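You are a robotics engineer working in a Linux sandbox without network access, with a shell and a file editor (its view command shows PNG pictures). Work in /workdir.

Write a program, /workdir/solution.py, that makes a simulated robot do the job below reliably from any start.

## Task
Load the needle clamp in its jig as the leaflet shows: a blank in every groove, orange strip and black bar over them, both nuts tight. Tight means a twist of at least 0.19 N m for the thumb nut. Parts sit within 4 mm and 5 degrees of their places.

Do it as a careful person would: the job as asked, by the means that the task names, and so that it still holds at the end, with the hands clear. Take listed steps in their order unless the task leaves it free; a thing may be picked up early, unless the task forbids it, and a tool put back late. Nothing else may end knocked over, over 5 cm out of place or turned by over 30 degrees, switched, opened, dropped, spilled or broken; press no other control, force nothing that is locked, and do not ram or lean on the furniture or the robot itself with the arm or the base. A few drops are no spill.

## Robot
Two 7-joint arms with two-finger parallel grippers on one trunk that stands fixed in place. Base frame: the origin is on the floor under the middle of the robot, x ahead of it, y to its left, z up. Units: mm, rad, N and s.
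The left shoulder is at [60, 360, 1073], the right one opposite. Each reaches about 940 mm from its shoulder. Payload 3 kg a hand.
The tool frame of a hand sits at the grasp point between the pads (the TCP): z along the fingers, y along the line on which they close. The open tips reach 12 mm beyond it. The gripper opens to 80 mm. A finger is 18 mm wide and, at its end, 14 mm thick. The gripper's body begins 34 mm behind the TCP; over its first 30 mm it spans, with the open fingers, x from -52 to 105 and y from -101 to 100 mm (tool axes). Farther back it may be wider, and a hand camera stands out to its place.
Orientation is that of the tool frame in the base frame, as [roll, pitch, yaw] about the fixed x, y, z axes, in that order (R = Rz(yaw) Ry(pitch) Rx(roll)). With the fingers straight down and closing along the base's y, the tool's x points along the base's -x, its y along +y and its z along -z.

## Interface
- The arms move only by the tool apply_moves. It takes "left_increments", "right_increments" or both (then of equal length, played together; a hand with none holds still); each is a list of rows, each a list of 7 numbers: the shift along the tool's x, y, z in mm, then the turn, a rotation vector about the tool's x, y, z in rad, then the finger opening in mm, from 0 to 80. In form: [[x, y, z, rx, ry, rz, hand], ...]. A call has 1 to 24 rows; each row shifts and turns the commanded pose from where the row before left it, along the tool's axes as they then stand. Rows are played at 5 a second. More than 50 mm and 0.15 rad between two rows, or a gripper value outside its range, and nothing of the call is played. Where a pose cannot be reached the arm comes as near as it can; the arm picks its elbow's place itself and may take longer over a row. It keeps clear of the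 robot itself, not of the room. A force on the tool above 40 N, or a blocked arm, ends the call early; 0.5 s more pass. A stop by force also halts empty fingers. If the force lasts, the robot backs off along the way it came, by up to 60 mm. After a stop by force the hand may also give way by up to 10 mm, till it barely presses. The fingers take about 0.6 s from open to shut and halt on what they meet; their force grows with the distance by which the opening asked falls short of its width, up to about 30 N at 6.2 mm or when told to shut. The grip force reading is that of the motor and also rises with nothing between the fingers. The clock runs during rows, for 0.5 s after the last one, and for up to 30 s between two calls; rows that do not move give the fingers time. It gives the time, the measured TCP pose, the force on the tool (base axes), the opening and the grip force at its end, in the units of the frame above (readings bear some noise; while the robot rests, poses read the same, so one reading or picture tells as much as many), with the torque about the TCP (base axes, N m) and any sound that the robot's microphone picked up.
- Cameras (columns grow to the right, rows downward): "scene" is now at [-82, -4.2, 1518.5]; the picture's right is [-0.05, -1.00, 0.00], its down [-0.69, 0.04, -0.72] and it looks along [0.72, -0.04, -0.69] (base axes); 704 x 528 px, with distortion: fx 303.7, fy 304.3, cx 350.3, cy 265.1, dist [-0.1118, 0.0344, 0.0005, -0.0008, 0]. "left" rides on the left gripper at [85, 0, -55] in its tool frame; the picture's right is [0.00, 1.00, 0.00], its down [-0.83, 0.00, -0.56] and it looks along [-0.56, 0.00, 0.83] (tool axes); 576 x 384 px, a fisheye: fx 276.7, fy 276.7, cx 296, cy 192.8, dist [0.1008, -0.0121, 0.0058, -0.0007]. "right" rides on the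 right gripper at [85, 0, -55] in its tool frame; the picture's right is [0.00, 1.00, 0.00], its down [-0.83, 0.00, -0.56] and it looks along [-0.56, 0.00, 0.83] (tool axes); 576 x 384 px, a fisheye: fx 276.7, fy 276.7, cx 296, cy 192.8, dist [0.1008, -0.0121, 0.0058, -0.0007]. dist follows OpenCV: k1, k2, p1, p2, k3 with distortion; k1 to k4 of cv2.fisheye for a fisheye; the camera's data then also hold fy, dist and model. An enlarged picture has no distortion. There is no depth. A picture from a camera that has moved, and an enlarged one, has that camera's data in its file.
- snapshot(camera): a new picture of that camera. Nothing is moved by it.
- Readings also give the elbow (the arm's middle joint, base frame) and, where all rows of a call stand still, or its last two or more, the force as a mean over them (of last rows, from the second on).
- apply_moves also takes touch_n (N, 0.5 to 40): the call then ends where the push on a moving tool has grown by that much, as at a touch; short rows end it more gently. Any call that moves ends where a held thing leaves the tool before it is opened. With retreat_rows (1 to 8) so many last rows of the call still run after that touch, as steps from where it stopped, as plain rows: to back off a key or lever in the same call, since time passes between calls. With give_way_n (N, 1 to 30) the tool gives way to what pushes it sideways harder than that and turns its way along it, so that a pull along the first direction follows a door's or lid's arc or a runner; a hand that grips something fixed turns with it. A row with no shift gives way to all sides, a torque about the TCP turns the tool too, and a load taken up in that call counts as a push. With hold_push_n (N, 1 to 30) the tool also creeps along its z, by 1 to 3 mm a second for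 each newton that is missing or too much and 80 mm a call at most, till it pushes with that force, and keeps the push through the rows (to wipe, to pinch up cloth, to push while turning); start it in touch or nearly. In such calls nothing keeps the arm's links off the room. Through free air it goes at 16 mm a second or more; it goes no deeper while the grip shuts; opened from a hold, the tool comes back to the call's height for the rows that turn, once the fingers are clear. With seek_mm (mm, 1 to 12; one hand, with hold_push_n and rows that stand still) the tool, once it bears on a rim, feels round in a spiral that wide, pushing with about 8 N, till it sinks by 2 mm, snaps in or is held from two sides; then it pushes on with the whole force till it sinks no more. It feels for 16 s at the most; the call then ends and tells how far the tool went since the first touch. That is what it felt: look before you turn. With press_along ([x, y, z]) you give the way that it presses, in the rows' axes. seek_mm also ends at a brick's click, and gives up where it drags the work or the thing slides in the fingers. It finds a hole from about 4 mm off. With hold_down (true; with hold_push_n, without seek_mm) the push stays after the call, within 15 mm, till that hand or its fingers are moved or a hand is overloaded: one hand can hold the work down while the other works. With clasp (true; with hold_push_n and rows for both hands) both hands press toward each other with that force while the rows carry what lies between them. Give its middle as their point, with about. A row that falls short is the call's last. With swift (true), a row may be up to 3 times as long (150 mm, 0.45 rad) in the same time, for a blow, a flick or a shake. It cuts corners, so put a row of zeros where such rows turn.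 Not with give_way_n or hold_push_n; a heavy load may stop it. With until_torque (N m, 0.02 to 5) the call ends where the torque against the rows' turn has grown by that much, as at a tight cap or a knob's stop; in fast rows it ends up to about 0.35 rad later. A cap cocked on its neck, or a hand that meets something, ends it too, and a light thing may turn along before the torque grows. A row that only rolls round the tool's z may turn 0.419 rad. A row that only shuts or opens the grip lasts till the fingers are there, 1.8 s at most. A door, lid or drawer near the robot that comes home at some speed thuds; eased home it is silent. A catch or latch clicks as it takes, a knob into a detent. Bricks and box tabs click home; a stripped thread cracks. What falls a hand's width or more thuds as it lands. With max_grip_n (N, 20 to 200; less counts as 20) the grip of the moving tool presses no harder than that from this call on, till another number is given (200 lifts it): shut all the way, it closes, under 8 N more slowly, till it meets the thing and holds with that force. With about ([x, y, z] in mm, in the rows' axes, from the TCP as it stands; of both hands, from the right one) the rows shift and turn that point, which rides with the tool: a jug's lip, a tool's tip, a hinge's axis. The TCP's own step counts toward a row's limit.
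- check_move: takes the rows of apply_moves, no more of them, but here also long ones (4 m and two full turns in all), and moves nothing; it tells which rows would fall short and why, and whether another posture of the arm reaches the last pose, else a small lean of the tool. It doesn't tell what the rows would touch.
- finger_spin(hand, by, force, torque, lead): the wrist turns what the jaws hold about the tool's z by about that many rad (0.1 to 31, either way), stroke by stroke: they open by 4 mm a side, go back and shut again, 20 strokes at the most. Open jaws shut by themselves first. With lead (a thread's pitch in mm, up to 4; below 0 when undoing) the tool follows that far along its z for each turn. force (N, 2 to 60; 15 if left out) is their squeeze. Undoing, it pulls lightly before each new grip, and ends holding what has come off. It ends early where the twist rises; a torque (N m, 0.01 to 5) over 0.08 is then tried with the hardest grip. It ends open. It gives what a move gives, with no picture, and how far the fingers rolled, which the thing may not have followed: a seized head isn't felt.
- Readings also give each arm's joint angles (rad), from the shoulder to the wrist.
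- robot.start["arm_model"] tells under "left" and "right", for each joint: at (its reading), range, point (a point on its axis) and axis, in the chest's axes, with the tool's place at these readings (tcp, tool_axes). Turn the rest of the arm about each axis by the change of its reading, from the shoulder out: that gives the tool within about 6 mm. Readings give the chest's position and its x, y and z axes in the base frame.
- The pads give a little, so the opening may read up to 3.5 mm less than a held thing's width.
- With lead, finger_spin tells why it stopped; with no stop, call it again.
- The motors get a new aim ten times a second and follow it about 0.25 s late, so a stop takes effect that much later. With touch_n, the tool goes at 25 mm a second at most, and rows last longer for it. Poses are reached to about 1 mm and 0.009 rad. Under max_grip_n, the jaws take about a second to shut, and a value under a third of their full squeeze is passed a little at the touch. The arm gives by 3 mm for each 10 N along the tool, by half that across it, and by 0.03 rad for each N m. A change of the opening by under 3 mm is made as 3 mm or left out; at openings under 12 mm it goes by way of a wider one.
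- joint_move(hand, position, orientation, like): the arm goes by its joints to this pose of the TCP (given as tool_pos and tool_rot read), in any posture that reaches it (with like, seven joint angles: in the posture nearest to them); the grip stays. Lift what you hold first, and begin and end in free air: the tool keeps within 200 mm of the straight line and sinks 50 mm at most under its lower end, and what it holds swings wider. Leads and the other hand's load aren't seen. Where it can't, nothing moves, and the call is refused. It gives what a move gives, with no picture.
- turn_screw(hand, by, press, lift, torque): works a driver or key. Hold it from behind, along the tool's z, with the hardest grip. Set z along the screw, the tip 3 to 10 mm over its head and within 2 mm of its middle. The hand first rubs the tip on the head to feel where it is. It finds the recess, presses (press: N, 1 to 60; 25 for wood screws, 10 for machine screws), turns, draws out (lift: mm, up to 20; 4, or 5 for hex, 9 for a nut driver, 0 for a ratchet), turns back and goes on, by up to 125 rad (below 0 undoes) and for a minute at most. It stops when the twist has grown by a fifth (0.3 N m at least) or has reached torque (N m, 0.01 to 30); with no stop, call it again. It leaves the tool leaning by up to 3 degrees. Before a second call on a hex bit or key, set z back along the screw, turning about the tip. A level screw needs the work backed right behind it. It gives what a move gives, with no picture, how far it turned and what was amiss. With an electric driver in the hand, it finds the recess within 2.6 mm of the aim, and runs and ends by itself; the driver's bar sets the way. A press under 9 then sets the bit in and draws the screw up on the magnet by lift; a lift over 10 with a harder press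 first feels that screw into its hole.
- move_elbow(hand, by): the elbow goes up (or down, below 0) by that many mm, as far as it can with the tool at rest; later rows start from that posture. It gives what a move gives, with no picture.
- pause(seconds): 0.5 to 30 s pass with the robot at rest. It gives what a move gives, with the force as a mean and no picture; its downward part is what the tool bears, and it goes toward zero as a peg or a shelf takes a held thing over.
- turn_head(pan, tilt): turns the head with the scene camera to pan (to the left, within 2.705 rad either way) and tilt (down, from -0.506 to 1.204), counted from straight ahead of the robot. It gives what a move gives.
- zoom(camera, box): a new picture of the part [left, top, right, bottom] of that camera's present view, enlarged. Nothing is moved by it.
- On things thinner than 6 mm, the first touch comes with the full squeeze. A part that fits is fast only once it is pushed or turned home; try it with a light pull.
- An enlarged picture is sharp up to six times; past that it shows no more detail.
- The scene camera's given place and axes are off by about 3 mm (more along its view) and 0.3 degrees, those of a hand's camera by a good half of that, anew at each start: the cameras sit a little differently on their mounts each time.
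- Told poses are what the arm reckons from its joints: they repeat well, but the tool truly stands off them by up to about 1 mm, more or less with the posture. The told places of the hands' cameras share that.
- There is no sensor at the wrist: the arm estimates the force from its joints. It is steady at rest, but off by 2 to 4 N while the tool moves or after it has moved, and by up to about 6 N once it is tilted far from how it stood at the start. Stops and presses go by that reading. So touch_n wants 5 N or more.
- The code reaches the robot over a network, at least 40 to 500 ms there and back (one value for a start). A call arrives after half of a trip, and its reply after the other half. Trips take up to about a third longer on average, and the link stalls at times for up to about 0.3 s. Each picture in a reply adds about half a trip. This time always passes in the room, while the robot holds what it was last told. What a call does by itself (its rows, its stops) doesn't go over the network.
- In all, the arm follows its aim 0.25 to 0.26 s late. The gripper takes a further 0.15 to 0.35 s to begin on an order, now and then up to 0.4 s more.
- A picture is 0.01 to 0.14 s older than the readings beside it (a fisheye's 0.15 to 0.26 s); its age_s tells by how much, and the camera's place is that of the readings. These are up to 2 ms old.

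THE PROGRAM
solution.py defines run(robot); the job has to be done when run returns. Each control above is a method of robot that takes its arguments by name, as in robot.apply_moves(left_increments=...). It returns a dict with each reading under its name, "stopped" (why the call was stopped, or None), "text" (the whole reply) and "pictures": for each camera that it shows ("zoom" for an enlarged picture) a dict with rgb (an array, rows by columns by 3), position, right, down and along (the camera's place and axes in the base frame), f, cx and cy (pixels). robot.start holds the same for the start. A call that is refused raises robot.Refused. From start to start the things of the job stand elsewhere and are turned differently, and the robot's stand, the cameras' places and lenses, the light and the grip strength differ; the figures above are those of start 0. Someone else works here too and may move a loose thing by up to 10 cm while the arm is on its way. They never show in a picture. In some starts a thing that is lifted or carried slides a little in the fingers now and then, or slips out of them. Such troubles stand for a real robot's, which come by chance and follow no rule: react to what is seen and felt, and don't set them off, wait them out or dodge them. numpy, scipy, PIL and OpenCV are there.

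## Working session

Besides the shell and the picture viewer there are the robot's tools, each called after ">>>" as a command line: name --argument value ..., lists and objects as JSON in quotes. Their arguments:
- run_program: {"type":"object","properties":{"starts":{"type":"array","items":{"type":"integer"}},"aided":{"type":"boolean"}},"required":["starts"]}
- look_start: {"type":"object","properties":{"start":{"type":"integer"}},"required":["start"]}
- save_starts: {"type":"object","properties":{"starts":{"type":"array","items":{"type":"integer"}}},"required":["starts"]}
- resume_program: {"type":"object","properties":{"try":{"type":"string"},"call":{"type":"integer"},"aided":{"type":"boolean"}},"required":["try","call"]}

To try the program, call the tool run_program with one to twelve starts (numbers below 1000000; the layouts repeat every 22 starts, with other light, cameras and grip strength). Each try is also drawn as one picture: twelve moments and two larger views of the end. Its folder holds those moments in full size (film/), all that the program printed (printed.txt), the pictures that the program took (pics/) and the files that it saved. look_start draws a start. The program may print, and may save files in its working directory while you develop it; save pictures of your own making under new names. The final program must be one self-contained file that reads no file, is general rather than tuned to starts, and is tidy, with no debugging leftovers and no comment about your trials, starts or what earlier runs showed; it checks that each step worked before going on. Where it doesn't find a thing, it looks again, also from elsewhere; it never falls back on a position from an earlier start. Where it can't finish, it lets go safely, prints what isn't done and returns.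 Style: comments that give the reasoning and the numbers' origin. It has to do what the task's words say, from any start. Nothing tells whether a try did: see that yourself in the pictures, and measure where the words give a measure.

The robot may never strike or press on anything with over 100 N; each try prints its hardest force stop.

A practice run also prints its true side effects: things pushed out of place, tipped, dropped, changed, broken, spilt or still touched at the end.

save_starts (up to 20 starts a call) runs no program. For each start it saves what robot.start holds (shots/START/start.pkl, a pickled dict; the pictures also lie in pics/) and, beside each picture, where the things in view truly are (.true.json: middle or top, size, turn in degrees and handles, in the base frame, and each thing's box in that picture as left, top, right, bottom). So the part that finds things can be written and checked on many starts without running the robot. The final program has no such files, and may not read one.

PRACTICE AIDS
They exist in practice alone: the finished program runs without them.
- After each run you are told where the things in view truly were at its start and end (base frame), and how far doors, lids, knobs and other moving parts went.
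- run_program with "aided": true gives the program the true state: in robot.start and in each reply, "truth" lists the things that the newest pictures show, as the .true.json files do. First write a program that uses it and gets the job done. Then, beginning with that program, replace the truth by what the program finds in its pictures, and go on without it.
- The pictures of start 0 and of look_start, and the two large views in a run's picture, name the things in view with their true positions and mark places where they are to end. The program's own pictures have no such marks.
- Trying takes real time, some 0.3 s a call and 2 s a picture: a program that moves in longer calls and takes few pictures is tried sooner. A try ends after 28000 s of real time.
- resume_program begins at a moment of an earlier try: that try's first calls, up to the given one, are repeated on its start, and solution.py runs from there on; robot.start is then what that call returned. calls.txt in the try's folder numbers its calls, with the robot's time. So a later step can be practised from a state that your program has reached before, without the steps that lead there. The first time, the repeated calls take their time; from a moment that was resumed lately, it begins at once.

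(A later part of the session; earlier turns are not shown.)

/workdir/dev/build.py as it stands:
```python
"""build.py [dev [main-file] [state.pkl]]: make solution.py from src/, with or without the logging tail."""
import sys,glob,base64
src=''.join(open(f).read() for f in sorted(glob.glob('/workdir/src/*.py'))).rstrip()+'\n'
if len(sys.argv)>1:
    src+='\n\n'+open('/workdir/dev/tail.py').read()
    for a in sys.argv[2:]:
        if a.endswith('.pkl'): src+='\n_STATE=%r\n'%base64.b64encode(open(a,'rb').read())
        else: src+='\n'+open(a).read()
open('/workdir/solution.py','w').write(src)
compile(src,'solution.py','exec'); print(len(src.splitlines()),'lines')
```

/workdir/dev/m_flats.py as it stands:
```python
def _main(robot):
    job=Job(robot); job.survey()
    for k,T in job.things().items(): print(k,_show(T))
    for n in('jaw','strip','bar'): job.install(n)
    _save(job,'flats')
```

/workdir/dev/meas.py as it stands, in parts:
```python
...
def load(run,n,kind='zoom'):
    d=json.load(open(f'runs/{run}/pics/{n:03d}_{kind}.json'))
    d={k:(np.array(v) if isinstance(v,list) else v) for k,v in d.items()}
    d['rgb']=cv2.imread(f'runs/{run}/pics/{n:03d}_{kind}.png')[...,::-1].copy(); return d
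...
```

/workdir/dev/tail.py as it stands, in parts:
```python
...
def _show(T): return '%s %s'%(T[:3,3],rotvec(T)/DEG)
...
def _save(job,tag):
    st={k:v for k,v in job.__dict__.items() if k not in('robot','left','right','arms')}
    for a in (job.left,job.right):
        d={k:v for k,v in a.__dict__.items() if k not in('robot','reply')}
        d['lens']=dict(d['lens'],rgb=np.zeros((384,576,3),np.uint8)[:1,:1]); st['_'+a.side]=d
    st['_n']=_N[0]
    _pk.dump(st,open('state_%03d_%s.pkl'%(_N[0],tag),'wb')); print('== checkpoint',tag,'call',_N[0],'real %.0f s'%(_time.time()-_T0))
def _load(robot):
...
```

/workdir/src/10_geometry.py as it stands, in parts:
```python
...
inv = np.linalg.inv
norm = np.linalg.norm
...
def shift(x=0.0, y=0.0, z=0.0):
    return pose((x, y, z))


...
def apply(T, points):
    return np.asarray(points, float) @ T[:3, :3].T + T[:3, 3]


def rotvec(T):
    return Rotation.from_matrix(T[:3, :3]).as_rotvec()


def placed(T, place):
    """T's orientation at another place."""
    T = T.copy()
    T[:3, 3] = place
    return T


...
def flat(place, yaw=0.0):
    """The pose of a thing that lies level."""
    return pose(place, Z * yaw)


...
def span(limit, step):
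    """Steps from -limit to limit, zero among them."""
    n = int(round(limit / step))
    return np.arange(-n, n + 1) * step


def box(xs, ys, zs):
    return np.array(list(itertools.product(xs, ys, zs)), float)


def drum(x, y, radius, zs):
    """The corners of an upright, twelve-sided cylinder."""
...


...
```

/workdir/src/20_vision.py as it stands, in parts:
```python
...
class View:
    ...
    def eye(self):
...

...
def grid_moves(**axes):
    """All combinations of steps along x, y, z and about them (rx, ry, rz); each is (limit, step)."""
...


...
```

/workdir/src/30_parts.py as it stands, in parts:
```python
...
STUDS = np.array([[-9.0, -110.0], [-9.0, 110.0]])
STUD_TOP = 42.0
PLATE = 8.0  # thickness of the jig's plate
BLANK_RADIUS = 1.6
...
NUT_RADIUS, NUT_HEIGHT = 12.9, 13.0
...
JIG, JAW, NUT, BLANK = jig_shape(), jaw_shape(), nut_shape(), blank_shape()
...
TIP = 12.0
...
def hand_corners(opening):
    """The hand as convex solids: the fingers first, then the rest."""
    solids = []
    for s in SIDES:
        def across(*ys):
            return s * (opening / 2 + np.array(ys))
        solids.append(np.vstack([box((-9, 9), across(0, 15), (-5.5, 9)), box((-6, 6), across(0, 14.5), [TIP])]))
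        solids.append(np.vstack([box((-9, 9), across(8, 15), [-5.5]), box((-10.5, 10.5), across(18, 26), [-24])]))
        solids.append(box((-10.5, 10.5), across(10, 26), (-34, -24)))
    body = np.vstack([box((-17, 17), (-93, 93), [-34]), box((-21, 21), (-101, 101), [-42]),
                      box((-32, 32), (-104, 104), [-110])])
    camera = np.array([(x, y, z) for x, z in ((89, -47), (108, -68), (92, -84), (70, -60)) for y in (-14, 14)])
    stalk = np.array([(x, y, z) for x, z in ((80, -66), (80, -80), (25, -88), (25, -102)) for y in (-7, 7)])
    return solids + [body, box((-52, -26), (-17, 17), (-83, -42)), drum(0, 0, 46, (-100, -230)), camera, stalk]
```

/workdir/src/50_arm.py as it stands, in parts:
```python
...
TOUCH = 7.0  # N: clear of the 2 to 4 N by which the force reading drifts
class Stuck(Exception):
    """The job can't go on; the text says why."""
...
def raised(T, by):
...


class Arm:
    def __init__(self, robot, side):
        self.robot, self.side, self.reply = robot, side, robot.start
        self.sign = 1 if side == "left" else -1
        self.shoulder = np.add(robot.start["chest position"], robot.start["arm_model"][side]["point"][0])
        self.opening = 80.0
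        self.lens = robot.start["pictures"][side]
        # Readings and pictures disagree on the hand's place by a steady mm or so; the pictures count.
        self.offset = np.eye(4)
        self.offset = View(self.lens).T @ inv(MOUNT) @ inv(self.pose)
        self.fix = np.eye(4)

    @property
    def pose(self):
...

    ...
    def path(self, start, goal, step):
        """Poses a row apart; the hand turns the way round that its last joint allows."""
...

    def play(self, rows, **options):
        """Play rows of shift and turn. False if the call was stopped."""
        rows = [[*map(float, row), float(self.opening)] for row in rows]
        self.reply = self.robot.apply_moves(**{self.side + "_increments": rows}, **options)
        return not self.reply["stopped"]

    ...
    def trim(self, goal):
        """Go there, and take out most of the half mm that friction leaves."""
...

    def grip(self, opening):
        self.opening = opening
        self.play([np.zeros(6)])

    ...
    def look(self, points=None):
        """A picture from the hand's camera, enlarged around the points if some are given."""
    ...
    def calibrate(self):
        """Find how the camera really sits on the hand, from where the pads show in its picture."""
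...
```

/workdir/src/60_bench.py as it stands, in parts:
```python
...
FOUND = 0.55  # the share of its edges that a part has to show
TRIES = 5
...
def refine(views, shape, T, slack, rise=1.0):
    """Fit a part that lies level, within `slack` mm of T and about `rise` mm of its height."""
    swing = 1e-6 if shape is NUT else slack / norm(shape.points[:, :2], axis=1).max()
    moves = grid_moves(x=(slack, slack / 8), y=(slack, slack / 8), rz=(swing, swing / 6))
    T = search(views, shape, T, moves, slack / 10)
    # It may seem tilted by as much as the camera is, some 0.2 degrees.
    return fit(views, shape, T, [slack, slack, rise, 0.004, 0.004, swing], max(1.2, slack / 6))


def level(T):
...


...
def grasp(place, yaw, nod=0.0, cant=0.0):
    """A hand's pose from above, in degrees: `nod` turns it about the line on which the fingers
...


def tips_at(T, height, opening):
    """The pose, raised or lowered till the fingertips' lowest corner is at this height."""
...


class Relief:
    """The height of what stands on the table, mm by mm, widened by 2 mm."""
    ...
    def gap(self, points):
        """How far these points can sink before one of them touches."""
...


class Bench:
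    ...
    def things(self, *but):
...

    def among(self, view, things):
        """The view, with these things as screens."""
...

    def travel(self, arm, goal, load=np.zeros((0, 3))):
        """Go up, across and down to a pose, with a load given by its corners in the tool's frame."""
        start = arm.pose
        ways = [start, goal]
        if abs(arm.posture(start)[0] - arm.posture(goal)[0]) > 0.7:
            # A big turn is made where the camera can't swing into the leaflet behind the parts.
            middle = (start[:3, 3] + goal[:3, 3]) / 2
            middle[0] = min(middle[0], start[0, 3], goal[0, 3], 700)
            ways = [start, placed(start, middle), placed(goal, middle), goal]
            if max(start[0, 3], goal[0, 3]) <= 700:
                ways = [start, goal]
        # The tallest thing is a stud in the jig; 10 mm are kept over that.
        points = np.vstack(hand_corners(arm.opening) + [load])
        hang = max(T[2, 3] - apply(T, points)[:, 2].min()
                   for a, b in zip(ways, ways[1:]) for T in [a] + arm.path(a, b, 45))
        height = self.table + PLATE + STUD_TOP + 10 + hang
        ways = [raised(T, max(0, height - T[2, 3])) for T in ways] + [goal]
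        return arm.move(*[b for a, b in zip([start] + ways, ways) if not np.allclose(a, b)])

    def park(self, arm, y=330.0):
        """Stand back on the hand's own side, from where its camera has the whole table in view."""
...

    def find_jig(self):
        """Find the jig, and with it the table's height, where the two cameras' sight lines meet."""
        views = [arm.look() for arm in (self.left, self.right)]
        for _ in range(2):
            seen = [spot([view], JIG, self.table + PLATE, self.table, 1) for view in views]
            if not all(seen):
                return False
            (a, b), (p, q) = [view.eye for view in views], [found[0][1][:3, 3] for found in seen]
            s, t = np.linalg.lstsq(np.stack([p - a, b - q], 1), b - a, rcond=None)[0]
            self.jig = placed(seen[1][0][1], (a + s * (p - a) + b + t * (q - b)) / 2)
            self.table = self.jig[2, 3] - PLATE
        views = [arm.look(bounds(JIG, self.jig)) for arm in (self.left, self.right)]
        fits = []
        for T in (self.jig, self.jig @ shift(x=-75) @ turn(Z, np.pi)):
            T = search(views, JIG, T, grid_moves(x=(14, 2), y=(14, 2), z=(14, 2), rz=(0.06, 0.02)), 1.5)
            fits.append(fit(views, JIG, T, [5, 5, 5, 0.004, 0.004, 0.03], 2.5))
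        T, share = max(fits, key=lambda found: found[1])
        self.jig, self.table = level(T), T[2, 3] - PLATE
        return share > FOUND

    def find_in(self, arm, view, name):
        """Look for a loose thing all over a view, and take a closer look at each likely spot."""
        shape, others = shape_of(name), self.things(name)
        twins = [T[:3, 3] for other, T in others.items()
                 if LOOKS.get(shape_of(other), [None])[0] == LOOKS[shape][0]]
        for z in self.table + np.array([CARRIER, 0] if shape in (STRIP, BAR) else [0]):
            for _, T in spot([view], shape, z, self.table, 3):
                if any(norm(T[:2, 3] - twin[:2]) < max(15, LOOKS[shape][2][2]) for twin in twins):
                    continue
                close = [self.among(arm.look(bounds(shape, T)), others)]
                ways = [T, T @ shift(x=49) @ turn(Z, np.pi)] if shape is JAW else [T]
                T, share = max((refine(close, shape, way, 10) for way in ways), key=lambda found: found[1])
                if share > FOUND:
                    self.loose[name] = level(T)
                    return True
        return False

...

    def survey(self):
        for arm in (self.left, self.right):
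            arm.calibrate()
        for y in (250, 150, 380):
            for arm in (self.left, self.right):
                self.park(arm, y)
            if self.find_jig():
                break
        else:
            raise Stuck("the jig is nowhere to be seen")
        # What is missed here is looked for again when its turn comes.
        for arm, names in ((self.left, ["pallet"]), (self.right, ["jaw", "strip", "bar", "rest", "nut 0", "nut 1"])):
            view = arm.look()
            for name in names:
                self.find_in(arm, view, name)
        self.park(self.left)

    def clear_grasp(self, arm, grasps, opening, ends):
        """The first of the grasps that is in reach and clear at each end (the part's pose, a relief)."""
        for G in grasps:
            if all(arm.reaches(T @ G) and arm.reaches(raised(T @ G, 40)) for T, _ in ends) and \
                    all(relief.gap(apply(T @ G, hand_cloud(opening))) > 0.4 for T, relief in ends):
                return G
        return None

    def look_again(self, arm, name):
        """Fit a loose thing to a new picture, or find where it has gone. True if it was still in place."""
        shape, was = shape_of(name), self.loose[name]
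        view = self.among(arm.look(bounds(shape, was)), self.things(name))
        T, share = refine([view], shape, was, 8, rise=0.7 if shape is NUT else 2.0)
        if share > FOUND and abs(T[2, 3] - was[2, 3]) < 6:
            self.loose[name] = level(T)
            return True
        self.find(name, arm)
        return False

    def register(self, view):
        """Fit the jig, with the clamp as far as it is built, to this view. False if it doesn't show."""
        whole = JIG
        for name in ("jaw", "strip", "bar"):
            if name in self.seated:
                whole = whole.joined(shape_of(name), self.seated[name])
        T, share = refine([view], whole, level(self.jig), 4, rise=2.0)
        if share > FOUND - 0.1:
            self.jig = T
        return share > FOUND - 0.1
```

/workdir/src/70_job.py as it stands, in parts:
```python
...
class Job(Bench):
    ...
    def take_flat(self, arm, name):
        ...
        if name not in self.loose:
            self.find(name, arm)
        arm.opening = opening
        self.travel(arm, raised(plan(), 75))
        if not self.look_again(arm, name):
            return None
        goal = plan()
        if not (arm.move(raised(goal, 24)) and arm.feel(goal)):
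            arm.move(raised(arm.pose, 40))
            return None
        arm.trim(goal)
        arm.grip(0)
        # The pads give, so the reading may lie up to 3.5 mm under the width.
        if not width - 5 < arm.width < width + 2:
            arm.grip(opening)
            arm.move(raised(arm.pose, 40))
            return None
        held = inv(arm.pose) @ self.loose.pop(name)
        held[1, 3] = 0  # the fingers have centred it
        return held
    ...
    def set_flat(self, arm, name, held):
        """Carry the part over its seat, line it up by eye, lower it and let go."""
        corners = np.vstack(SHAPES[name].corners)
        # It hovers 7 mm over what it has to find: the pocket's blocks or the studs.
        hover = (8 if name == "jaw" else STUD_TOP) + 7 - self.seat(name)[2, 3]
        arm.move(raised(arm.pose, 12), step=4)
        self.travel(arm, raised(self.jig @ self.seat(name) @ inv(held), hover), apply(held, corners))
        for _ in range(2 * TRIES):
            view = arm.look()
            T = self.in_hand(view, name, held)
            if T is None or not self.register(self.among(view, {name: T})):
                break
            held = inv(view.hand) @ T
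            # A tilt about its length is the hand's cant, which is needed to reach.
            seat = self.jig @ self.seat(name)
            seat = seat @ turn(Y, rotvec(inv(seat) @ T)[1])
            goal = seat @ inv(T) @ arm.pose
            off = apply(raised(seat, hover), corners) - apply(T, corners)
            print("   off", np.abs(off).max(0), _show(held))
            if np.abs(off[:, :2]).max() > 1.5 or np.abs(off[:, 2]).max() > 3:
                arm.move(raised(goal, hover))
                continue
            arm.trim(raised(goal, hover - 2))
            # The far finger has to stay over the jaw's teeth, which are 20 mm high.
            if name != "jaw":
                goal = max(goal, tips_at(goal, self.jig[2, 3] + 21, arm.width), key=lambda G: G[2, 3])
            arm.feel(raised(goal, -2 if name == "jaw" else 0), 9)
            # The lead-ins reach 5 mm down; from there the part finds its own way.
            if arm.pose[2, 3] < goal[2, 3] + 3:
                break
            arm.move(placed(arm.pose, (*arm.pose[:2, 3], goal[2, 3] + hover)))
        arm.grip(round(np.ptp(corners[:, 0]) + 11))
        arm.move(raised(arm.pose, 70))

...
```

>>> run_program --starts '[0]'

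```text
start 0: the program crashed; ended at 19 s after 16 calls; force stops 0; side effects: none; picture: runs/008_start0/film.png
truly, at the start (base frame, mm): grooved clamp jaw middle [639.0, -316.0, 761.0], turned -78.0 degrees; needle blank middle [709.0, 307.0, 762.0], turned -90.0 degrees; needle blank middle [710.0, 289.0, 762.0], turned -90.0 degrees; needle blank middle [711.0, 271.0, 762.0], turned -90.0 degrees; needle blank middle [708.0, 253.0, 762.0], turned -90.0 degrees; needle blank middle [709.0, 235.0, 762.0], turned -90.0 degrees; needle blank middle [710.0, 217.0, 762.0], turned -90.0 degrees; needle blank middle [708.0, 199.0, 762.0], turned -90.0 degrees; needle blank middle [709.0, 181.0, 762.0], turned -90.0 degrees; needle blank middle [710.0, 163.0, 762.0], turned -90.0 degrees; needle blank middle [708.0, 145.0, 762.0], turned -90.0 degrees; pressure strip middle [748.0, -381.0, 763.0], turned -95.0 degrees; clamp bar middle [807.0, -386.0, 765.0], turned -95.0 degrees; thumb nut middle [877.0, -288.0, 746.0], turned -110.0 degrees; thumb nut middle [899.0, -339.0, 746.0], turned -83.0 degrees; blank pallet middle [709.0, 226.0, 752.0], turned -90.0 degrees
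truly, at the end (base frame, mm): grooved clamp jaw middle [639.0, -316.0, 761.0], turned -78.0 degrees; needle blank middle [709.0, 307.0, 762.0], turned -90.0 degrees; needle blank middle [710.0, 289.0, 762.0], turned -90.0 degrees; needle blank middle [711.0, 271.0, 762.0], turned -90.0 degrees; needle blank middle [708.0, 253.0, 762.0], turned -90.0 degrees; needle blank middle [709.0, 235.0, 762.0], turned -90.0 degrees; needle blank middle [710.0, 217.0, 762.0], turned -90.0 degrees; needle blank middle [708.0, 199.0, 762.0], turned -90.0 degrees; needle blank middle [709.0, 181.0, 762.0], turned -90.0 degrees; needle blank middle [710.0, 163.0, 762.0], turned -90.0 degrees; needle blank middle [708.0, 145.0, 762.0], turned -90.0 degrees; pressure strip middle [748.0, -381.0, 763.0], turned -95.0 degrees; clamp bar middle [807.0, -386.0, 765.0], turned -95.0 degrees; thumb nut middle [877.0, -288.0, 746.0], turned -110.0 degrees; thumb nut middle [899.0, -339.0, 746.0], turned -83.0 degrees; blank pallet middle [709.0, 226.0, 752.0], turned -90.0 degrees
3  -> [ 499.8 -249.7 1048.9] w79.9 g0 F[-2.6  1.2  0.8] 
   fit JIG [5, 6] [816.56 -50.43 751.4 ] [-0.05  0.2  -0.15] q0.88 moved [-1.13  0.64  0.88]
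   fit JIG [5, 6] [733.87 -50.67 750.47] [  2.37   0.03 179.98] q0.25 moved [0.72 0.69 1.96]
   fit PALLET [8] [710.8  225.74 742.4 ] [-0.07 -0.34 -0.41] q0.77 moved [ 1.26  0.17 -1.  ]
   fit JAW [10] [ 684.67 -305.71  744.31] [  -0.22   -0.03 -167.6 ] q0.21 moved [ 0.42 -0.6   0.91]
   fit JAW [10] [ 639.19 -315.58  740.74] [-0.2  -0.01 12.29] q0.91 moved [ 2.03 -0.88 -2.66]
   fit STRIP [11] [ 746.94 -381.08  761.88] [ 0.21 -0.45 -4.32] q0.99 moved [ 1.86 -0.42 -1.52]
   fit BAR [12] [ 807.21 -386.08  761.12] [ 0.18 -0.19 -4.29] q0.72 moved [ 2.26 -0.23 -2.27]
   fit REST [13] [ 771.86 -382.89  741.82] [-0.09  0.   -4.65] q0.80 moved [ 1.21 -0.75 -1.58]
   fit NUT [14] [ 874.81 -287.78  742.9 ] [ 0.03 -0.06 -0.  ] q0.92 moved [ 0.56  0.47 -0.5 ]
   fit NUT [15] [ 896.39 -338.11  742.97] [ 0.   -0.09 -0.  ] q0.92 moved [ 0.64  0.14 -0.43]
#16 t19 apply_ l rows3  -> [ 500.5  330.5 1044.4] w79.9 g0 F[-1.3 -0.9  0.3] 
jig [816.56 -50.43 751.4 ] [ 0.    0.   -0.15]
pallet [710.8  225.74 742.4 ] [ 0.    0.   -0.41]
jaw [ 639.19 -315.58  740.74] [ 0.    0.   12.29]
strip [ 746.94 -381.08  761.88] [ 0.    0.   -4.32]
bar [ 807.21 -386.08  761.12] [ 0.    0.   -4.29]
rest [ 771.86 -382.89  741.82] [ 0.    0.   -4.65]
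nut 0 [ 874.81 -287.78  742.9 ] [ 0.  0. -0.]
nut 1 [ 896.39 -338.11  742.97] [ 0.  0. -0.]
== checkpoint install_jaw call 16 real 34 s
real 34 s, cpu 14 s
Traceback (most recent call last):
  File "solution.py", line 1111, in run
    try: _main(_Spy(robot))
         ~~~~~^^^^^^^^^^^^^
  File "solution.py", line 1118, in _main
    for n in('jaw','strip','bar'): job.install(n)
                                   ~~~~~~~~~~~^^^
  File "solution.py", line 1104, in g
    _save(self,tag); return f(self,*a,**k)
                            ~^^^^^^^^^^^^^
  File "solution.py", line 1040, in install
    held = self.take_flat(arm, name)
  File "solution.py", line 958, in take_flat
    self.travel(arm, raised(plan(), 75))
                            ~~~~^^
  File "solution.py", line 952, in plan
    raise Stuck(f"there is no room to take the {name}")
<run_path>.Stuck: there is no room to take the jaw
```

```bash
cd /workdir; python - <<'E'
p='/workdir/src/60_bench.py'; s=open(p).read()
a=s.index("    def survey(self):"); b=s.index("    def clear_grasp(")
s=s[:a]+'''    def overlook(self, arm):
        """A picture of the whole jig from straight above."""
        self.travel(arm, level(self.jig) @ grasp((-125, 0, 105), 180, 34))
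        return arm.look()

    def survey(self):
        for arm in (self.left, self.right):
            arm.calibrate()
        for y in (250, 150, 380):
            for arm in (self.left, self.right):
                self.park(arm, y)
            if self.find_jig():
                break
        else:
            raise Stuck("the jig is nowhere to be seen")
        # From afar the height comes out a few mm wrong; the jig's size in a close view gives it better.
        self.park(self.left)
        T, share = refine([self.overlook(self.right)], JIG, self.jig, 8, rise=5.0)
        if share > FOUND:
            self.jig, self.table = level(T), T[2, 3] - PLATE
        self.park(self.right)
        # What is missed here is looked for again when its turn comes.
        for arm, names in ((self.left, ["pallet"]), (self.right, ["jaw", "strip", "bar", "rest", "nut 0", "nut 1"])):
            view = arm.look()
            for name in names:
                self.find_in(arm, view, name)

'''+s[b:]
s=s.replace("T, share = max((refine(close, shape, way, 10) for way in ways), key=lambda found: found[1])","T, share = max((refine(close, shape, way, 10, rise=0) for way in ways), key=lambda found: found[1])")
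s=s.replace('''        if share > FOUND and abs(T[2, 3] - was[2, 3]) < 6:
            self.loose[name] = level(T)
''','''        if share > FOUND and abs(T[2, 3] - was[2, 3]) < 4:
            # Each posture of the arm has its own mm of error; the other things share it.
            self.lift_all(T[2, 3] - was[2, 3])
            self.loose[name] = level(T)
''')
s=s.replace('''    def look_again(''','''    def lift_all(self, by):
        self.table, self.jig = self.table + by, raised(self.jig, by)
        self.loose = {name: raised(T, by) for name, T in self.loose.items()}

    def look_again(''')
s=s.replace('''        if share > FOUND - 0.1:
            self.jig = T
''','''        if share > FOUND - 0.1:
            self.lift_all(T[2, 3] - self.jig[2, 3])
            self.jig = T
''')
open(p,'w').write(s)
p='/workdir/src/70_job.py'; s=open(p).read()
s=s.replace("                    self.table = self.jig[2, 3] - PLATE\n","")
open(p,'w').write(s)
E
python dev/build.py dev dev/m_flats.py
```

```text
1135 lines
```

>>> run_program --starts '[0]'

```text
start 0: the program ran to its end; ended at 110 s after 78 calls; force stops 0; side effects: none; picture: runs/009_start0/film.png
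truly, at the start (base frame, mm): grooved clamp jaw middle [639.0, -316.0, 761.0], turned -78.0 degrees; needle blank middle [709.0, 307.0, 762.0], turned -90.0 degrees; needle blank middle [710.0, 289.0, 762.0], turned -90.0 degrees; needle blank middle [711.0, 271.0, 762.0], turned -90.0 degrees; needle blank middle [708.0, 253.0, 762.0], turned -90.0 degrees; needle blank middle [709.0, 235.0, 762.0], turned -90.0 degrees; needle blank middle [710.0, 217.0, 762.0], turned -90.0 degrees; needle blank middle [708.0, 199.0, 762.0], turned -90.0 degrees; needle blank middle [709.0, 181.0, 762.0], turned -90.0 degrees; needle blank middle [710.0, 163.0, 762.0], turned -90.0 degrees; needle blank middle [708.0, 145.0, 762.0], turned -90.0 degrees; pressure strip middle [748.0, -381.0, 763.0], turned -95.0 degrees; clamp bar middle [807.0, -386.0, 765.0], turned -95.0 degrees; thumb nut middle [877.0, -288.0, 746.0], turned -110.0 degrees; thumb nut middle [899.0, -339.0, 746.0], turned -83.0 degrees; blank pallet middle [709.0, 226.0, 752.0], turned -90.0 degrees
truly, at the end (base frame, mm): grooved clamp jaw middle [816.0, -50.0, 771.0], turned -90.0 degrees; needle blank middle [709.0, 307.0, 762.0], turned -90.0 degrees; needle blank middle [710.0, 289.0, 762.0], turned -90.0 degrees; needle blank middle [711.0, 271.0, 762.0], turned -90.0 degrees; needle blank middle [708.0, 253.0, 762.0], turned -90.0 degrees; needle blank middle [709.0, 235.0, 762.0], turned -90.0 degrees; needle blank middle [710.0, 217.0, 762.0], turned -90.0 degrees; needle blank middle [708.0, 199.0, 762.0], turned -90.0 degrees; needle blank middle [709.0, 181.0, 762.0], turned -90.0 degrees; needle blank middle [710.0, 163.0, 762.0], turned -90.0 degrees; needle blank middle [708.0, 145.0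, 762.0], turned -90.0 degrees; pressure strip middle [808.0, -49.0, 768.0], turned -90.0 degrees; clamp bar middle [807.0, -50.0, 776.0], turned -90.0 degrees; thumb nut middle [877.0, -288.0, 746.0], turned -110.0 degrees; thumb nut middle [899.0, -339.0, 746.0], turned -83.0 degrees; leaflet middle [1087.0, -142.0, 873.0], turned -103.0 degrees
 rows3  -> [807.4 -49.3 853.6] w39.2 g0 F[-0.6 -0.2 -1.6] 
   fit shape [58] [815.84 -49.51 751.  ] [ 0.3  -0.06 -0.04] q0.88 moved [-0.03 -0.06  0.04]
   fit STRIP [58] [806.48 -49.07 766.57] [ 0.28 -0.1  -0.07] q0.94 moved [-0.13 -0.11  0.38]
   seated off [-0.34 -0.13  0.33] [ 0.07 -0.08  0.43]
== checkpoint install_bar call 58 real 99 s
#59 t87 apply_ r rows9  -> [ 803.6 -385.   848.4] w39.2 g0 F[-0.8  0.8 -0.9] 
   fit BAR [60] [ 807.26 -384.68  760.98] [ 0.24 -0.01 -4.59] q0.98 moved [-0.31 -0.2  -2.02]
#61 t89 apply_ r rows3  -> [ 805.4 -384.4  795.5] w39.2 g0 F[0.  1.6 0.2] 
#62 t91 apply_ r rows9 {'touch_n': 7.0} -> [ 805.7 -383.9  772.1] w39.2 g0 F[-1.8  1.3  1.3] 
#63 t92 apply_ r rows2  -> [ 805.6 -384.   772.3] w39.2 g0 F[-1.7  1.9  0.8] 
#64 t93 apply_ r rows2  -> [ 805.4 -383.8  771.5] w39.2 g0 F[-1.4  0.2  0.4] 
#65 t94 apply_ r rows2  -> [ 805.5 -384.1  772.3] w39.2 g0 F[-0.7  2.1  0. ] 
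#66 t96 apply_ r rows1  -> [ 805.4 -384.1  772.3] w27.7 g30 F[-1.5  2.5  1.1] 
#67 t97 apply_ r rows5  -> [ 805.8 -383.8  784.2] w27.7 g30 F[-0.5  1.4 -3.4] 
#68 t100 apply_ r rows13  -> [806.3 -48.7 810.7] w27.7 g30 F[-0.8  0.3 -1.2] 
   fit BAR [69] [805.96 -49.2  797.78] [ 0.58  0.19 -0.24] q0.95 moved [0.05 0.   0.23]
   fit shape [69] [815.56 -49.85 750.97] [ 0.05 -0.02 -0.01] q0.85 moved [-0.28  0.15  2.  ]
   off [0.99 0.13 3.33] [-4.75  0.05 13.12] [116.32 117.05  20.32]
#70 t102 apply_ r rows2  -> [806.2 -48.6 812. ] w27.7 g30 F[-2.   1.7 -1.5] 
   fit BAR [71] [806.1  -49.36 798.98] [-0.02  0.22 -0.24] q0.95 moved [-0.01  0.    0.05]
   fit shape [71] [815.85 -49.78 750.87] [ 0.06 -0.01 -0.05] q0.87 moved [ 0.29  0.08 -0.1 ]
   off [1.07 0.25 1.05] [-4.73  0.04 13.08] [116.26 117.01  20.39]
#72 t103 apply_ r rows2  -> [806.2 -48.6 811.3] w27.7 g30 F[-0.2  0.5 -1.6] 
#73 t104 apply_ r rows2  -> [807.  -48.6 811.1] w27.7 g30 F[-2.4  2.8 -1.9] 
#74 t105 apply_ r rows2  -> [807.2 -48.5 810.4] w27.7 g30 F[-1.9  1.8 -1.3] 
#75 t108 apply_ r rows10 {'touch_n': 9} -> [806.1 -48.4 786.3] w27.7 g31 F[-1.1  0.4 -1.3] 
#76 t109 apply_ r rows1  -> [806.1 -48.4 786.4] w38.9 g0 F[-0.7  0.3 -0.5] 
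#77 t110 apply_ r rows3  -> [806.  -48.1 856.6] w38.9 g0 F[-1.9  1.5 -0.2] 
   fit shape [78] [815.68 -49.22 751.92] [ 0.23 -0.34  0.02] q0.89 moved [0.33 0.06 1.04]
   fit BAR [78] [806.2  -49.42 772.33] [ 0.14 -0.44 -0.  ] q0.94 moved [-0.14 -0.73 -0.74]
   seated off [-0.33 -0.75 -0.94] [ 0.03 -0.7  -0.53]
== checkpoint flats call 78 real 122 s
real 122 s, cpu 21 s
```

```bash
cd /workdir; sed -n '8,200p' runs/009_start0/printed.txt | cut -c1-170 | head -85; python - <<'E'
exec(open('/workdir/dev/dv.py').read())
print(pickle.load(open('/workdir/runs/009_start0/pics.pkl','rb')))
E
```

```text
#8 t17 apply_ r rows24  -> [681.3 -57.1 861.2] w79.9 g0 F[-1.9  0.3  1. ] 
#9 t18 apply_ r rows2  -> [689.6 -49.4 853.5] w79.9 g0 F[-2.4  0.3  1.2] 
   fit JIG [10] [816.25 -50.01 750.06] [ 0.09 -0.08 -0.1 ] q0.99 moved [-0.29  0.33 -1.37]
#11 t24 apply_ r rows24  -> [ 507.  -318.2 1033. ] w79.9 g0 F[-1.3  1.3  0.9] 
#12 t25 apply_ r rows2  -> [ 498.9 -329.4 1041.1] w79.9 g0 F[-0.7  1.6 -0.2] 
   fit PALLET [14] [710.7  226.   742.06] [-0.17 -0.25 -0.45] q0.78 moved [0.41 0.38 0.  ]
   fit JAW [16] [ 682.28 -296.16  742.06] [  -0.06   -0.02 -165.87] q0.15 moved [-0.05  0.28 -0.  ]
   fit JAW [16] [ 637.85 -315.43  742.06] [ 0.29  0.05 12.59] q0.84 moved [0.35 0.11 0.  ]
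   fit STRIP [17] [ 746.61 -380.96  762.06] [ 0.13 -0.44 -4.44] q0.98 moved [-0.47 -0.48 -0.  ]
   fit BAR [18] [ 805.52 -385.36  762.06] [ 0.15 -0.16 -4.37] q0.65 moved [-0.23  0.16  0.  ]
   fit REST [19] [ 771.35 -383.04  742.06] [ 0.04 -0.07 -4.57] q0.81 moved [0.01 0.13 0.  ]
   fit NUT [20] [ 875.92 -287.86  742.06] [ 0.01  0.03 -0.  ] q0.80 moved [-0.33  0.39  0.  ]
   fit NUT [21] [ 897.3  -338.36  742.06] [ 0.01 -0.13 -0.  ] q0.93 moved [ 0.3  -0.11  0.  ]
jig [816.25 -50.01 750.06] [ 0.   0.  -0.1]
pallet [710.7  226.   742.06] [ 0.    0.   -0.45]
jaw [ 637.85 -315.43  742.06] [ 0.    0.   12.59]
strip [ 746.61 -380.96  762.06] [ 0.    0.   -4.44]
bar [ 805.52 -385.36  762.06] [ 0.    0.   -4.37]
rest [ 771.35 -383.04  742.06] [ 0.    0.   -4.57]
nut 0 [ 875.92 -287.86  742.06] [ 0.  0. -0.]
nut 1 [ 897.3  -338.36  742.06] [ 0.  0. -0.]
== checkpoint install_jaw call 21 real 46 s
#22 t38 apply_ r rows15  -> [ 636.8 -315.7  830.1] w63.0 g0 F[-0.1  1.9 -0.4] 
   fit JAW [23] [ 638.15 -315.33  740.38] [-0.01 -0.11 12.49] q0.91 moved [ 0.31  0.04 -1.68]
#24 t40 apply_ r rows3  -> [ 637.1 -314.5  778. ] w63.0 g0 F[-2.1  2.6  0.2] 
#25 t42 apply_ r rows10 {'touch_n': 7.0} -> [ 636.3 -315.   755.4] w62.6 g0 F[-2.7  2.1  4.7] 
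#26 t43 apply_ r rows2  -> [ 636.6 -315.1  755.5] w62.3 g0 F[-5.2 -0.4  7.7] 
#27 t44 apply_ r rows2  -> [ 636.5 -314.9  755.4] w62.3 g0 F[-5.4  1.5 10.9] 
#28 t45 apply_ r rows2  -> [ 636.5 -314.9  755.4] w62.3 g0 F[-6.5  0.9 13.7] 
#29 t47 apply_ r rows1  -> [ 638.6 -314.6  755.4] w51.8 g30 F[-0.7  0.8 13.5] 
#30 t49 apply_ r rows5  -> [ 635.9 -313.9  759.3] w51.8 g30 F[-0.5  1.4 -5.9] 
#31 t52 apply_ r rows14  -> [814.6 -49.4 780.1] w51.8 g30 F[-1.8  1.4 -3.5] 
   fit JAW [32] [814.83 -50.03 765.91] [ 0.07 -0.69  0.1 ] q0.94 moved [ 0.06 -0.16  1.6 ]
   fit JIG [32] [817.54 -52.76 749.22] [ 0.16 -0.13 -0.01] q0.46 moved [-0.2   0.25  0.84]
   off [2.95 2.81 1.89] [-6.83  0.06 13.83] [112.23 112.22  26.36]
#33 t54 apply_ r rows2  -> [817.7 -52.3 778.5] w51.8 g30 F[-1.3  0.5 -4.3] 
   fit JAW [34] [817.47 -52.57 763.83] [ 0.05 -0.69  0.12] q0.95 moved [ 0.  0. -0.]
   fit JIG [34] [815.77 -49.66 750.56] [0.01 0.12 0.01] q0.89 moved [0.72 0.1  1.34]
   off [1.95 2.97 1.82] [-6.83  0.06 13.83] [112.23 112.23  26.37]
#35 t55 apply_ r rows2  -> [815.8 -49.4 780.1] w51.8 g30 F[-1.6  0.8 -4.9] 
   fit JAW [36] [815.91 -49.95 765.72] [ 0.06 -0.7   0.11] q0.94 moved [0.   0.   0.01]
   fit JIG [36] [816.2  -49.71 751.39] [ 0.04  0.11 -0.01] q0.88 moved [0.43 0.45 0.83]
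   off [0.55 0.3  0.73] [-6.83  0.07 13.83] [112.23 112.2   26.33]
#37 t56 apply_ r rows2  -> [815.8 -49.4 779.1] w51.8 g30 F[-1.3  0.5 -6. ] 
#38 t57 apply_ r rows2  -> [816.3 -48.9 778.5] w51.8 g30 F[ 0.   0.8 -6. ] 
#39 t58 apply_ r rows2  -> [816.2 -48.9 778.3] w51.8 g30 F[ 0.   0.8 -6.1] 
#40 t60 apply_ r rows6 {'touch_n': 9} -> [815.9 -48.7 766.1] w51.8 g30 F[-2.2  1.  -4.6] stopped in row 6 (right hand): the force on the tool changed by as much as was as
#41 t61 apply_ r rows1  -> [816.  -48.7 766.4] w63.0 g0 F[-1.   1.3  0.3] 
#42 t62 apply_ r rows3  -> [816.6 -48.6 836.7] w63.0 g0 F[-1.5  2.  -0.6] 
   fit JIG [43] [815.88 -49.38 752.01] [-0.15 -0.38  0.03] q0.91 moved [-0.32 -0.17  0.62]
   fit JAW [43] [815.67 -48.75 751.39] [ 0.17 -0.32  0.09] q0.88 moved [-0.22  0.63 -0.62]
   seated off [-0.35  0.39 -1.34] [-0.05  0.66  0.1 ]
== checkpoint install_strip call 43 real 79 s
#44 t66 apply_ r rows9  -> [ 744.7 -380.9  848.9] w38.9 g0 F[-2.4  0.3  1. ] 
   fit STRIP [45] [ 746.77 -380.82  762.38] [ 0.11 -0.01 -4.59] q0.93 moved [ 0.14  0.15 -1.63]
#46 t67 apply_ r rows3  -> [ 745.6 -379.9  796.4] w38.9 g0 F[-0.5  1.6  0.5] 
#47 t70 apply_ r rows10 {'touch_n': 7.0} -> [ 745.7 -381.   772.1] w38.9 g0 F[-1.   1.7  0.7] 
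#48 t71 apply_ r rows2  -> [ 744.9 -380.   772.1] w38.9 g0 F[-0.5  2.5  1.2] 
#49 t72 apply_ r rows2  -> [ 745.  -380.1  772.2] w38.9 g0 F[-1.4  1.3  0. ] 
#50 t73 apply_ r rows1  -> [ 745.  -380.2  772.2] w27.4 g30 F[-1.2  1.8 -0.2] 
#51 t75 apply_ r rows5  -> [ 745.4 -380.3  784.1] w27.4 g30 F[-1.5  0.5 -1.1] 
#52 t78 apply_ r rows13  -> [806.8 -48.8 809.4] w27.4 g30 F[-2.   1.6 -1.5] 
   fit STRIP [53] [806.58 -49.43 798.87] [ 0.02 -0.12 -0.53] q1.00 moved [-0.14 -0.    0.9 ]
   fit shape [53] [815.87 -49.95 750.96] [ 0.02 -0.12 -0.  ] q0.87 moved [-0.01 -0.07  0.58]
   off [1.3  0.25 1.08] [-3.96 -0.14 10.79] [116.23 116.52  20.34]
#54 t79 apply_ r rows2  -> [806.6 -48.8 808.2] w27.4 g30 F[-1.6  2.1 -0.1] 
#55 t82 apply_ r rows10 {'touch_n': 9} -> [806.9 -48.7 783.9] w27.4 g30 F[-2.5  2.4  1.8] 
#56 t83 apply_ r rows1  -> [807.  -48.3 784.6] w38.9 g0 F[-4.1  1.1  3.5] 
#57 t84 apply_ r rows3  -> [807.4 -49.3 853.6] w39.2 g0 F[-0.6 -0.2 -1.6] 
   fit shape [58] [815.84 -49.51 751.  ] [ 0.3  -0.06 -0.04] q0.88 moved [-0.03 -0.06  0.04]
   fit STRIP [58] [806.48 -49.07 766.57] [ 0.28 -0.1  -0.07] q0.94 moved [-0.13 -0.11  0.38]
   seated off [-0.34 -0.13  0.33] [ 0.07 -0.08  0.43]
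== checkpoint install_bar call 58 real 99 s
#59 t87 apply_ r rows9  -> [ 803.6 -385.   848.4] w39.2 g0 F[-0.8  0.8 -0.9] 
   fit BAR [60] [ 807.26 -384.68  760.98] [ 0.24 -0.01 -4.59] q0.98 moved [-0.31 -0.2  -2.02]
#61 t89 apply_ r rows3  -> [ 805.4 -384.4  795.5] w39.2 g0 F[0.  1.6 0.2] 
#62 t91 apply_ r rows9 {'touch_n': 7.0} -> [ 805.7 -383.9  772.1] w39.2 g0 F[-1.8  1.3  1.3] 
#63 t92 apply_ r rows2  -> [ 805.6 -384.   772.3] w39.2 g0 F[-1.7  1.9  0.8] 
#64 t93 apply_ r rows2  -> [ 805.4 -383.8  771.5] w39.2 g0 F[-1.4  0.2  0.4] 
#65 t94 apply_ r rows2  -> [ 805.5 -384.1  772.3] w39.2 g0 F[-0.7  2.1  0. ] 
#66 t96 apply_ r rows1  -> [ 805.4 -384.1  772.3] w27.7 g30 F[-1.5  2.5  1.1] 
#67 t97 apply_ r rows5  -> [ 805.8 -383.8  784.2] w27.7 g30 F[-0.5  1.4 -3.4] 
#68 t100 apply_ r rows13  -> [806.3 -48.7 810.7] w27.7 g30 F[-0.8  0.3 -1.2] 
   fit BAR [69] [805.96 -49.2  797.78] [ 0.58  0.19 -0.24] q0.95 moved [0.05 0.   0.23]
   fit shape [69] [815.56 -49.85 750.97] [ 0.05 -0.02 -0.01] q0.85 moved [-0.28  0.15  2.  ]
[3, 4, 5, 6, 10, 13, 14, 15, 16, 17, 18, 19, 20, 21, 23, 32, 34, 36, 43, 45, 53, 58, 60, 69, 71, 78]
```

View /workdir/runs/009_start0/film.png

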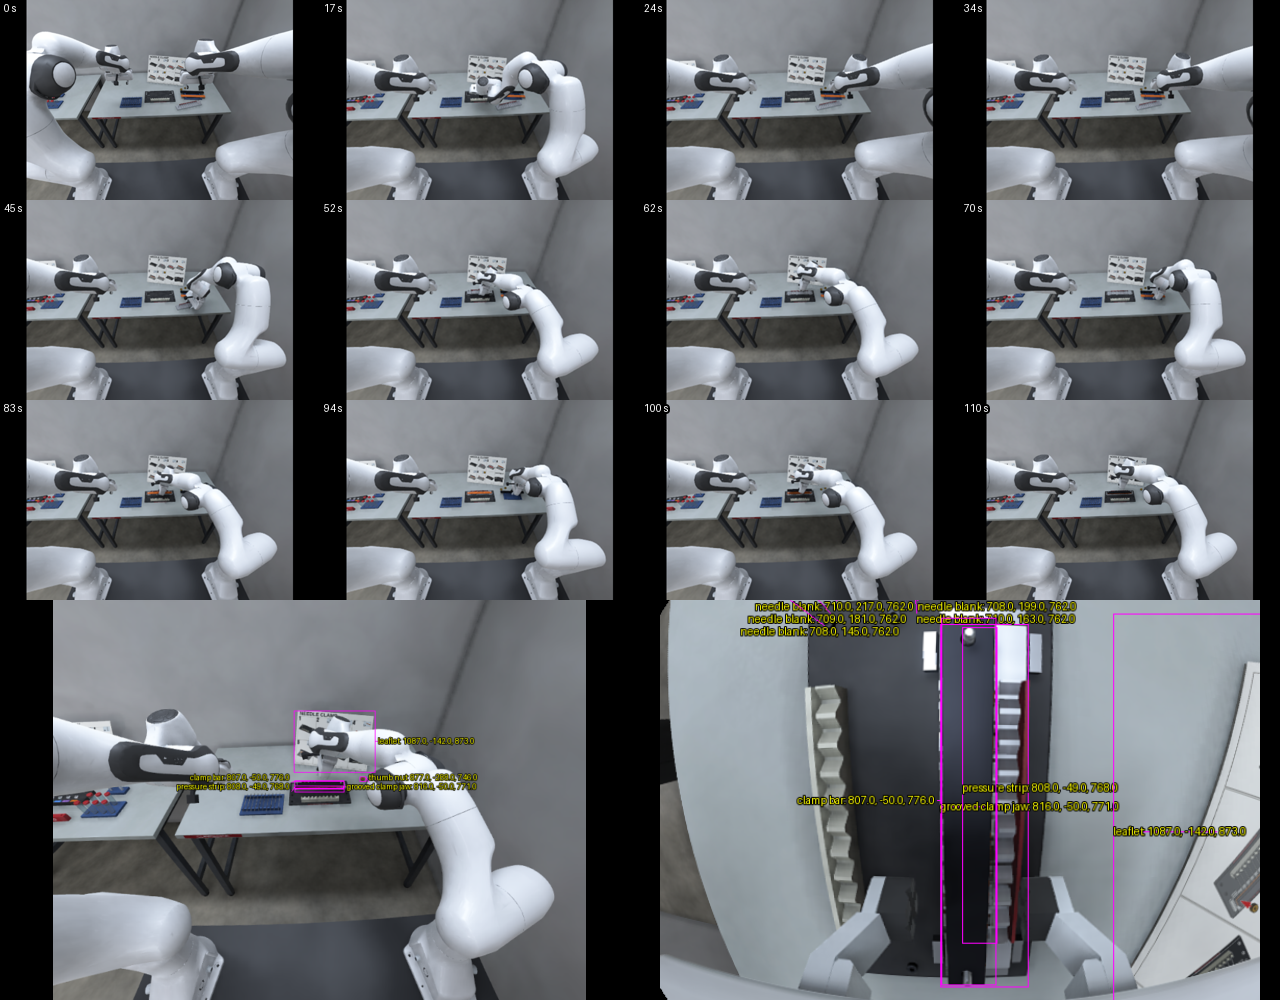

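```bash
cd /workdir; python - <<'E'
p='/workdir/src/30_parts.py'; s=open(p).read()
s=s.replace("PLATE = 8.0 ","PLATE = 10.0 ")
s=s.replace("solids.append(np.vstack([box((-9, 9), across(0, 15), (-5.5, 9)), box((-6, 6), across(0, 14.5), [TIP])]))","solids.append(box((-9, 9), across(0, 14.5), (-5.5, TIP)))")
open(p,'w').write(s)

p='/workdir/src/50_arm.py'; s=open(p).read()
s=s.replace('''        self.fix = np.eye(4)

    @property''','''        self.aim = self.pose  # the commanded pose, as far as it is known
        self.fix = np.eye(4)

    @property''')
a=s.index("    def play("); b=s.index("    def grip(")
s=s[:a]+'''    def play(self, poses, **options):
        """Play one row for each pose. False if the hand was stopped or fell short."""
        steps = [inv(a) @ b for a, b in zip([self.aim] + poses, poses)]
        rows = [[*map(float, (*d[:3, 3], *rotvec(d), self.opening))] for d in steps]
        self.reply = self.robot.apply_moves(**{self.side + "_increments": rows}, **options)
        # Friction leaves the hand half a mm off its aim, now this way, now that; so the
        # reading corrects the aim only by degrees, unless the rows were cut short.
        off = inv(poses[-1]) @ self.pose
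        arrived = not self.reply["stopped"] and norm(off[:3, 3]) < 5 and norm(rotvec(off)) < 0.05
        self.aim = poses[-1] @ pose(off[:3, 3] / 4, rotvec(off) / 4) if arrived else self.pose
        return arrived

    def move(self, *goals, step=45.0, **options):
        """Go through these poses. False if the hand was stopped or fell short."""
        poses = [self.aim]
        for goal in goals:
            # A still row at each corner, which the arm would cut otherwise.
            poses += self.path(poses[-1], goal, step) + [goal]
        return all(self.play(poses[i:i + 24], **options) for i in range(1, len(poses), 24))

    def feel(self, goal, force=TOUCH):
        """Go there slowly, and stop at a touch."""
        return self.move(goal, step=3.0, touch_n=force)

    def rise(self, by, step=45.0):
        return self.move(raised(self.aim, by), step=step)

    def correct(self, goal):
        """Shift the aim by what the hand is off this pose."""
        return self.move(goal @ inv(self.pose) @ self.aim)

'''+s[b:]
s=s.replace("self.play([np.zeros(6)])","self.play([self.aim])")
open(p,'w').write(s)

p='/workdir/src/60_bench.py'; s=open(p).read()
s=s.replace("moves = grid_moves(x=(slack, slack / 8), y=(slack, slack / 8), rz=(swing, swing / 6))",
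"moves = grid_moves(x=(slack, slack / 8), y=(slack, slack / 8), z=(rise, max(rise / 2, 1)), rz=(swing, swing / 6))")
s=s.replace("        start = arm.pose\n","        start = arm.aim\n")
s=s.replace("T, share = refine([view], whole, level(self.jig), 4, rise=2.0)\n        if share > FOUND - 0.1:","T, share = refine([view], whole, level(self.jig), 4, rise=3.0)\n        if share > FOUND:").replace("return share > FOUND - 0.1","return share > FOUND")
open(p,'w').write(s)

p='/workdir/src/70_job.py'; s=open(p).read()
s=s.replace('''            arm.move(raised(arm.pose, 40))
            return None
        arm.trim(goal)
''','''            arm.rise(40)
            return None
''').replace("arm.move(raised(arm.pose, 40))","arm.rise(40)").replace("arm.move(raised(arm.pose, 12), step=4)","arm.rise(12, step=4)").replace("arm.move(raised(arm.pose, 70))","arm.rise(70)")
s=s.replace('''            if np.abs(off[:, :2]).max() > 1.5 or np.abs(off[:, 2]).max() > 3:
                arm.move(raised(goal, hover))
                continue
            arm.trim(raised(goal, hover - 2))
''','''            arm.correct(raised(goal, hover))
            if np.abs(off[:, :2]).max() > 1.0 or np.abs(off[:, 2]).max() > 3:
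                continue
''')
s=s.replace("arm.feel(raised(goal, -2 if name == \"jaw\" else 0), 9)","arm.feel(raised(arm.aim, goal[2, 3] - arm.pose[2, 3] - (2 if name == \"jaw\" else 0)), 9)")
s=s.replace("arm.move(placed(arm.pose, (*arm.pose[:2, 3], goal[2, 3] + hover)))","arm.rise(goal[2, 3] + hover - arm.pose[2, 3])")
s=s.rstrip()+'''

    # -- The nuts -----------------------------------------------------------

    def stud(self, side):
        """The pose of a stud's top."""
        return self.jig @ self.seated["jaw"] @ shift(*STUDS[side], STUD_TOP)

    def take_nut(self, arm, name, grasps):
        """Pick a nut up with the first of the grasps that will do. Gives its pose in the tool's frame, or None."""
        def plan():
            T = self.loose[name] = flat(self.loose[name][:3, 3])
            G = self.clear_grasp(arm, grasps, NUT_OPENING, [(T, Relief(self.table, self.things()))])
            return None if G is None else T @ G

        goal = plan()
        if goal is None:
            return None
        arm.opening = NUT_OPENING
        self.travel(arm, raised(goal, 45))
        goal = plan() if self.look_again(arm, name) else None
        if goal is None:
            return None
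        if arm.move(raised(goal, 18)):
            arm.feel(goal)
        if norm(arm.pose[:3, 3] - goal[:3, 3]) < 3:
            arm.grip(0)
            if 2 * NUT_RADIUS - 5 < arm.width < 2 * NUT_RADIUS + 2:
                held = inv(arm.pose) @ self.loose.pop(name)
                held[1, 3] = 0  # the fingers have centred it
                return held
            arm.grip(NUT_OPENING)
        arm.rise(40)
        return None

    def fetch_nut(self, name):
        """Bring a nut from the far side of the table to where a hand can take it from straight above."""
        arm = self.right
        held = self.take_nut(arm, name, far_nut_grasps())
        if held is None:
            return False
        relief = Relief(self.table, self.things())
        room = drum(0, 0, 1, [0]) * np.array([0, 10, 20, 30, 40, 50])[:, None, None]
        spots = [flat((*apply(self.jig, (x, y, 0))[:2], self.table))
                 for x in (-180, -215) for y in (0, 65, -65, 130, 195)]
        T = max(spots, key=lambda T: relief.gap(apply(T, room.reshape(-1, 3))))
        # The hand is turned to the nearer of its own side's yaws.
        goal = T @ inv(held)
        self.travel(arm, raised(goal, 8), apply(held, NUT.corners[0]))
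        arm.feel(raised(goal, -2))
        arm.grip(NUT_OPENING)
        arm.rise(45)
        self.loose[name] = T
        return self.look_again(arm, name)

    def over_stud(self, arm, side, held):
        """Line the held nut up with the stud by eye, and set it on the stud's tip."""
        goal = placed(level(self.jig), self.stud(side)[:3, 3])
        self.travel(arm, raised(goal @ inv(held), 17), apply(held, NUT.corners[0]))
        for _ in range(TRIES):
            view = arm.look()
            T, share = refine([view], NUT, view.hand @ held, 3, rise=1.0)
            if share < FOUND or not self.register(self.among(view, {"nut": T})):
                return False
            off = self.stud(side)[:3, 3] - T[:3, 3]
            print("   off", off, _show(inv(view.hand) @ T))
            arm.move(shift(*off[:2]) @ arm.aim)
            if norm(off[:2]) < 0.6:
                break
        arm.feel(raised(arm.aim, off[2] - 5))
        print("   sunk", self.stud(side)[2, 3] - (arm.pose @ inv(view.hand) @ T)[2, 3])
        return True


NUT_OPENING = 38


def far_nut_grasps():
    """Ways to take a nut that lies far off: with the fingertips, the hand leaning, its camera on top."""
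    ways = itertools.product(span(60, 10), range(15, 50, 5), (0, 3))
    ways = sorted(ways, key=lambda w: abs(w[0]) / 4 + abs(w[1] - 28) + 6 * w[2])
    return [tips_at(grasp((0, 0, 0), 180 + yaw, nod) @ shift(x=-out, z=-6.5 - out / 2), 1.0, NUT_OPENING)
            for yaw, nod, out in ways]


'''
open(p,'w').write(s)
E
cat > dev/m_nut.py <<'E'
def _main(robot):
    job=_load(robot); job.table=740.5; job.loose={k:placed(T,(*T[:2,3],740.5)) for k,T in job.loose.items()}
    job.left.aim=job.left.pose; job.right.aim=job.right.pose
    for n in('nut 0','nut 1'): print(n,job.fetch_nut(n))
    _save(job,'staged')
    arm=job.right
    held=job.take_nut(arm,'nut 0',[tips_at(grasp((0,0,0),0),3.5,38)])
    print(_show(held))
    job.over_stud(arm,0,held)
    _save(job,'onstud')
    for k in range(3):
        r=robot.finger_spin(hand='right',by=31,lead=1.0,torque=0.3)
        arm.reply=r; arm.aim=arm.pose
        arm.look()
E
python dev/build.py dev dev/m_nut.py runs/009_start0/state_078_flats.pkl
```

```text
1223 lines
```

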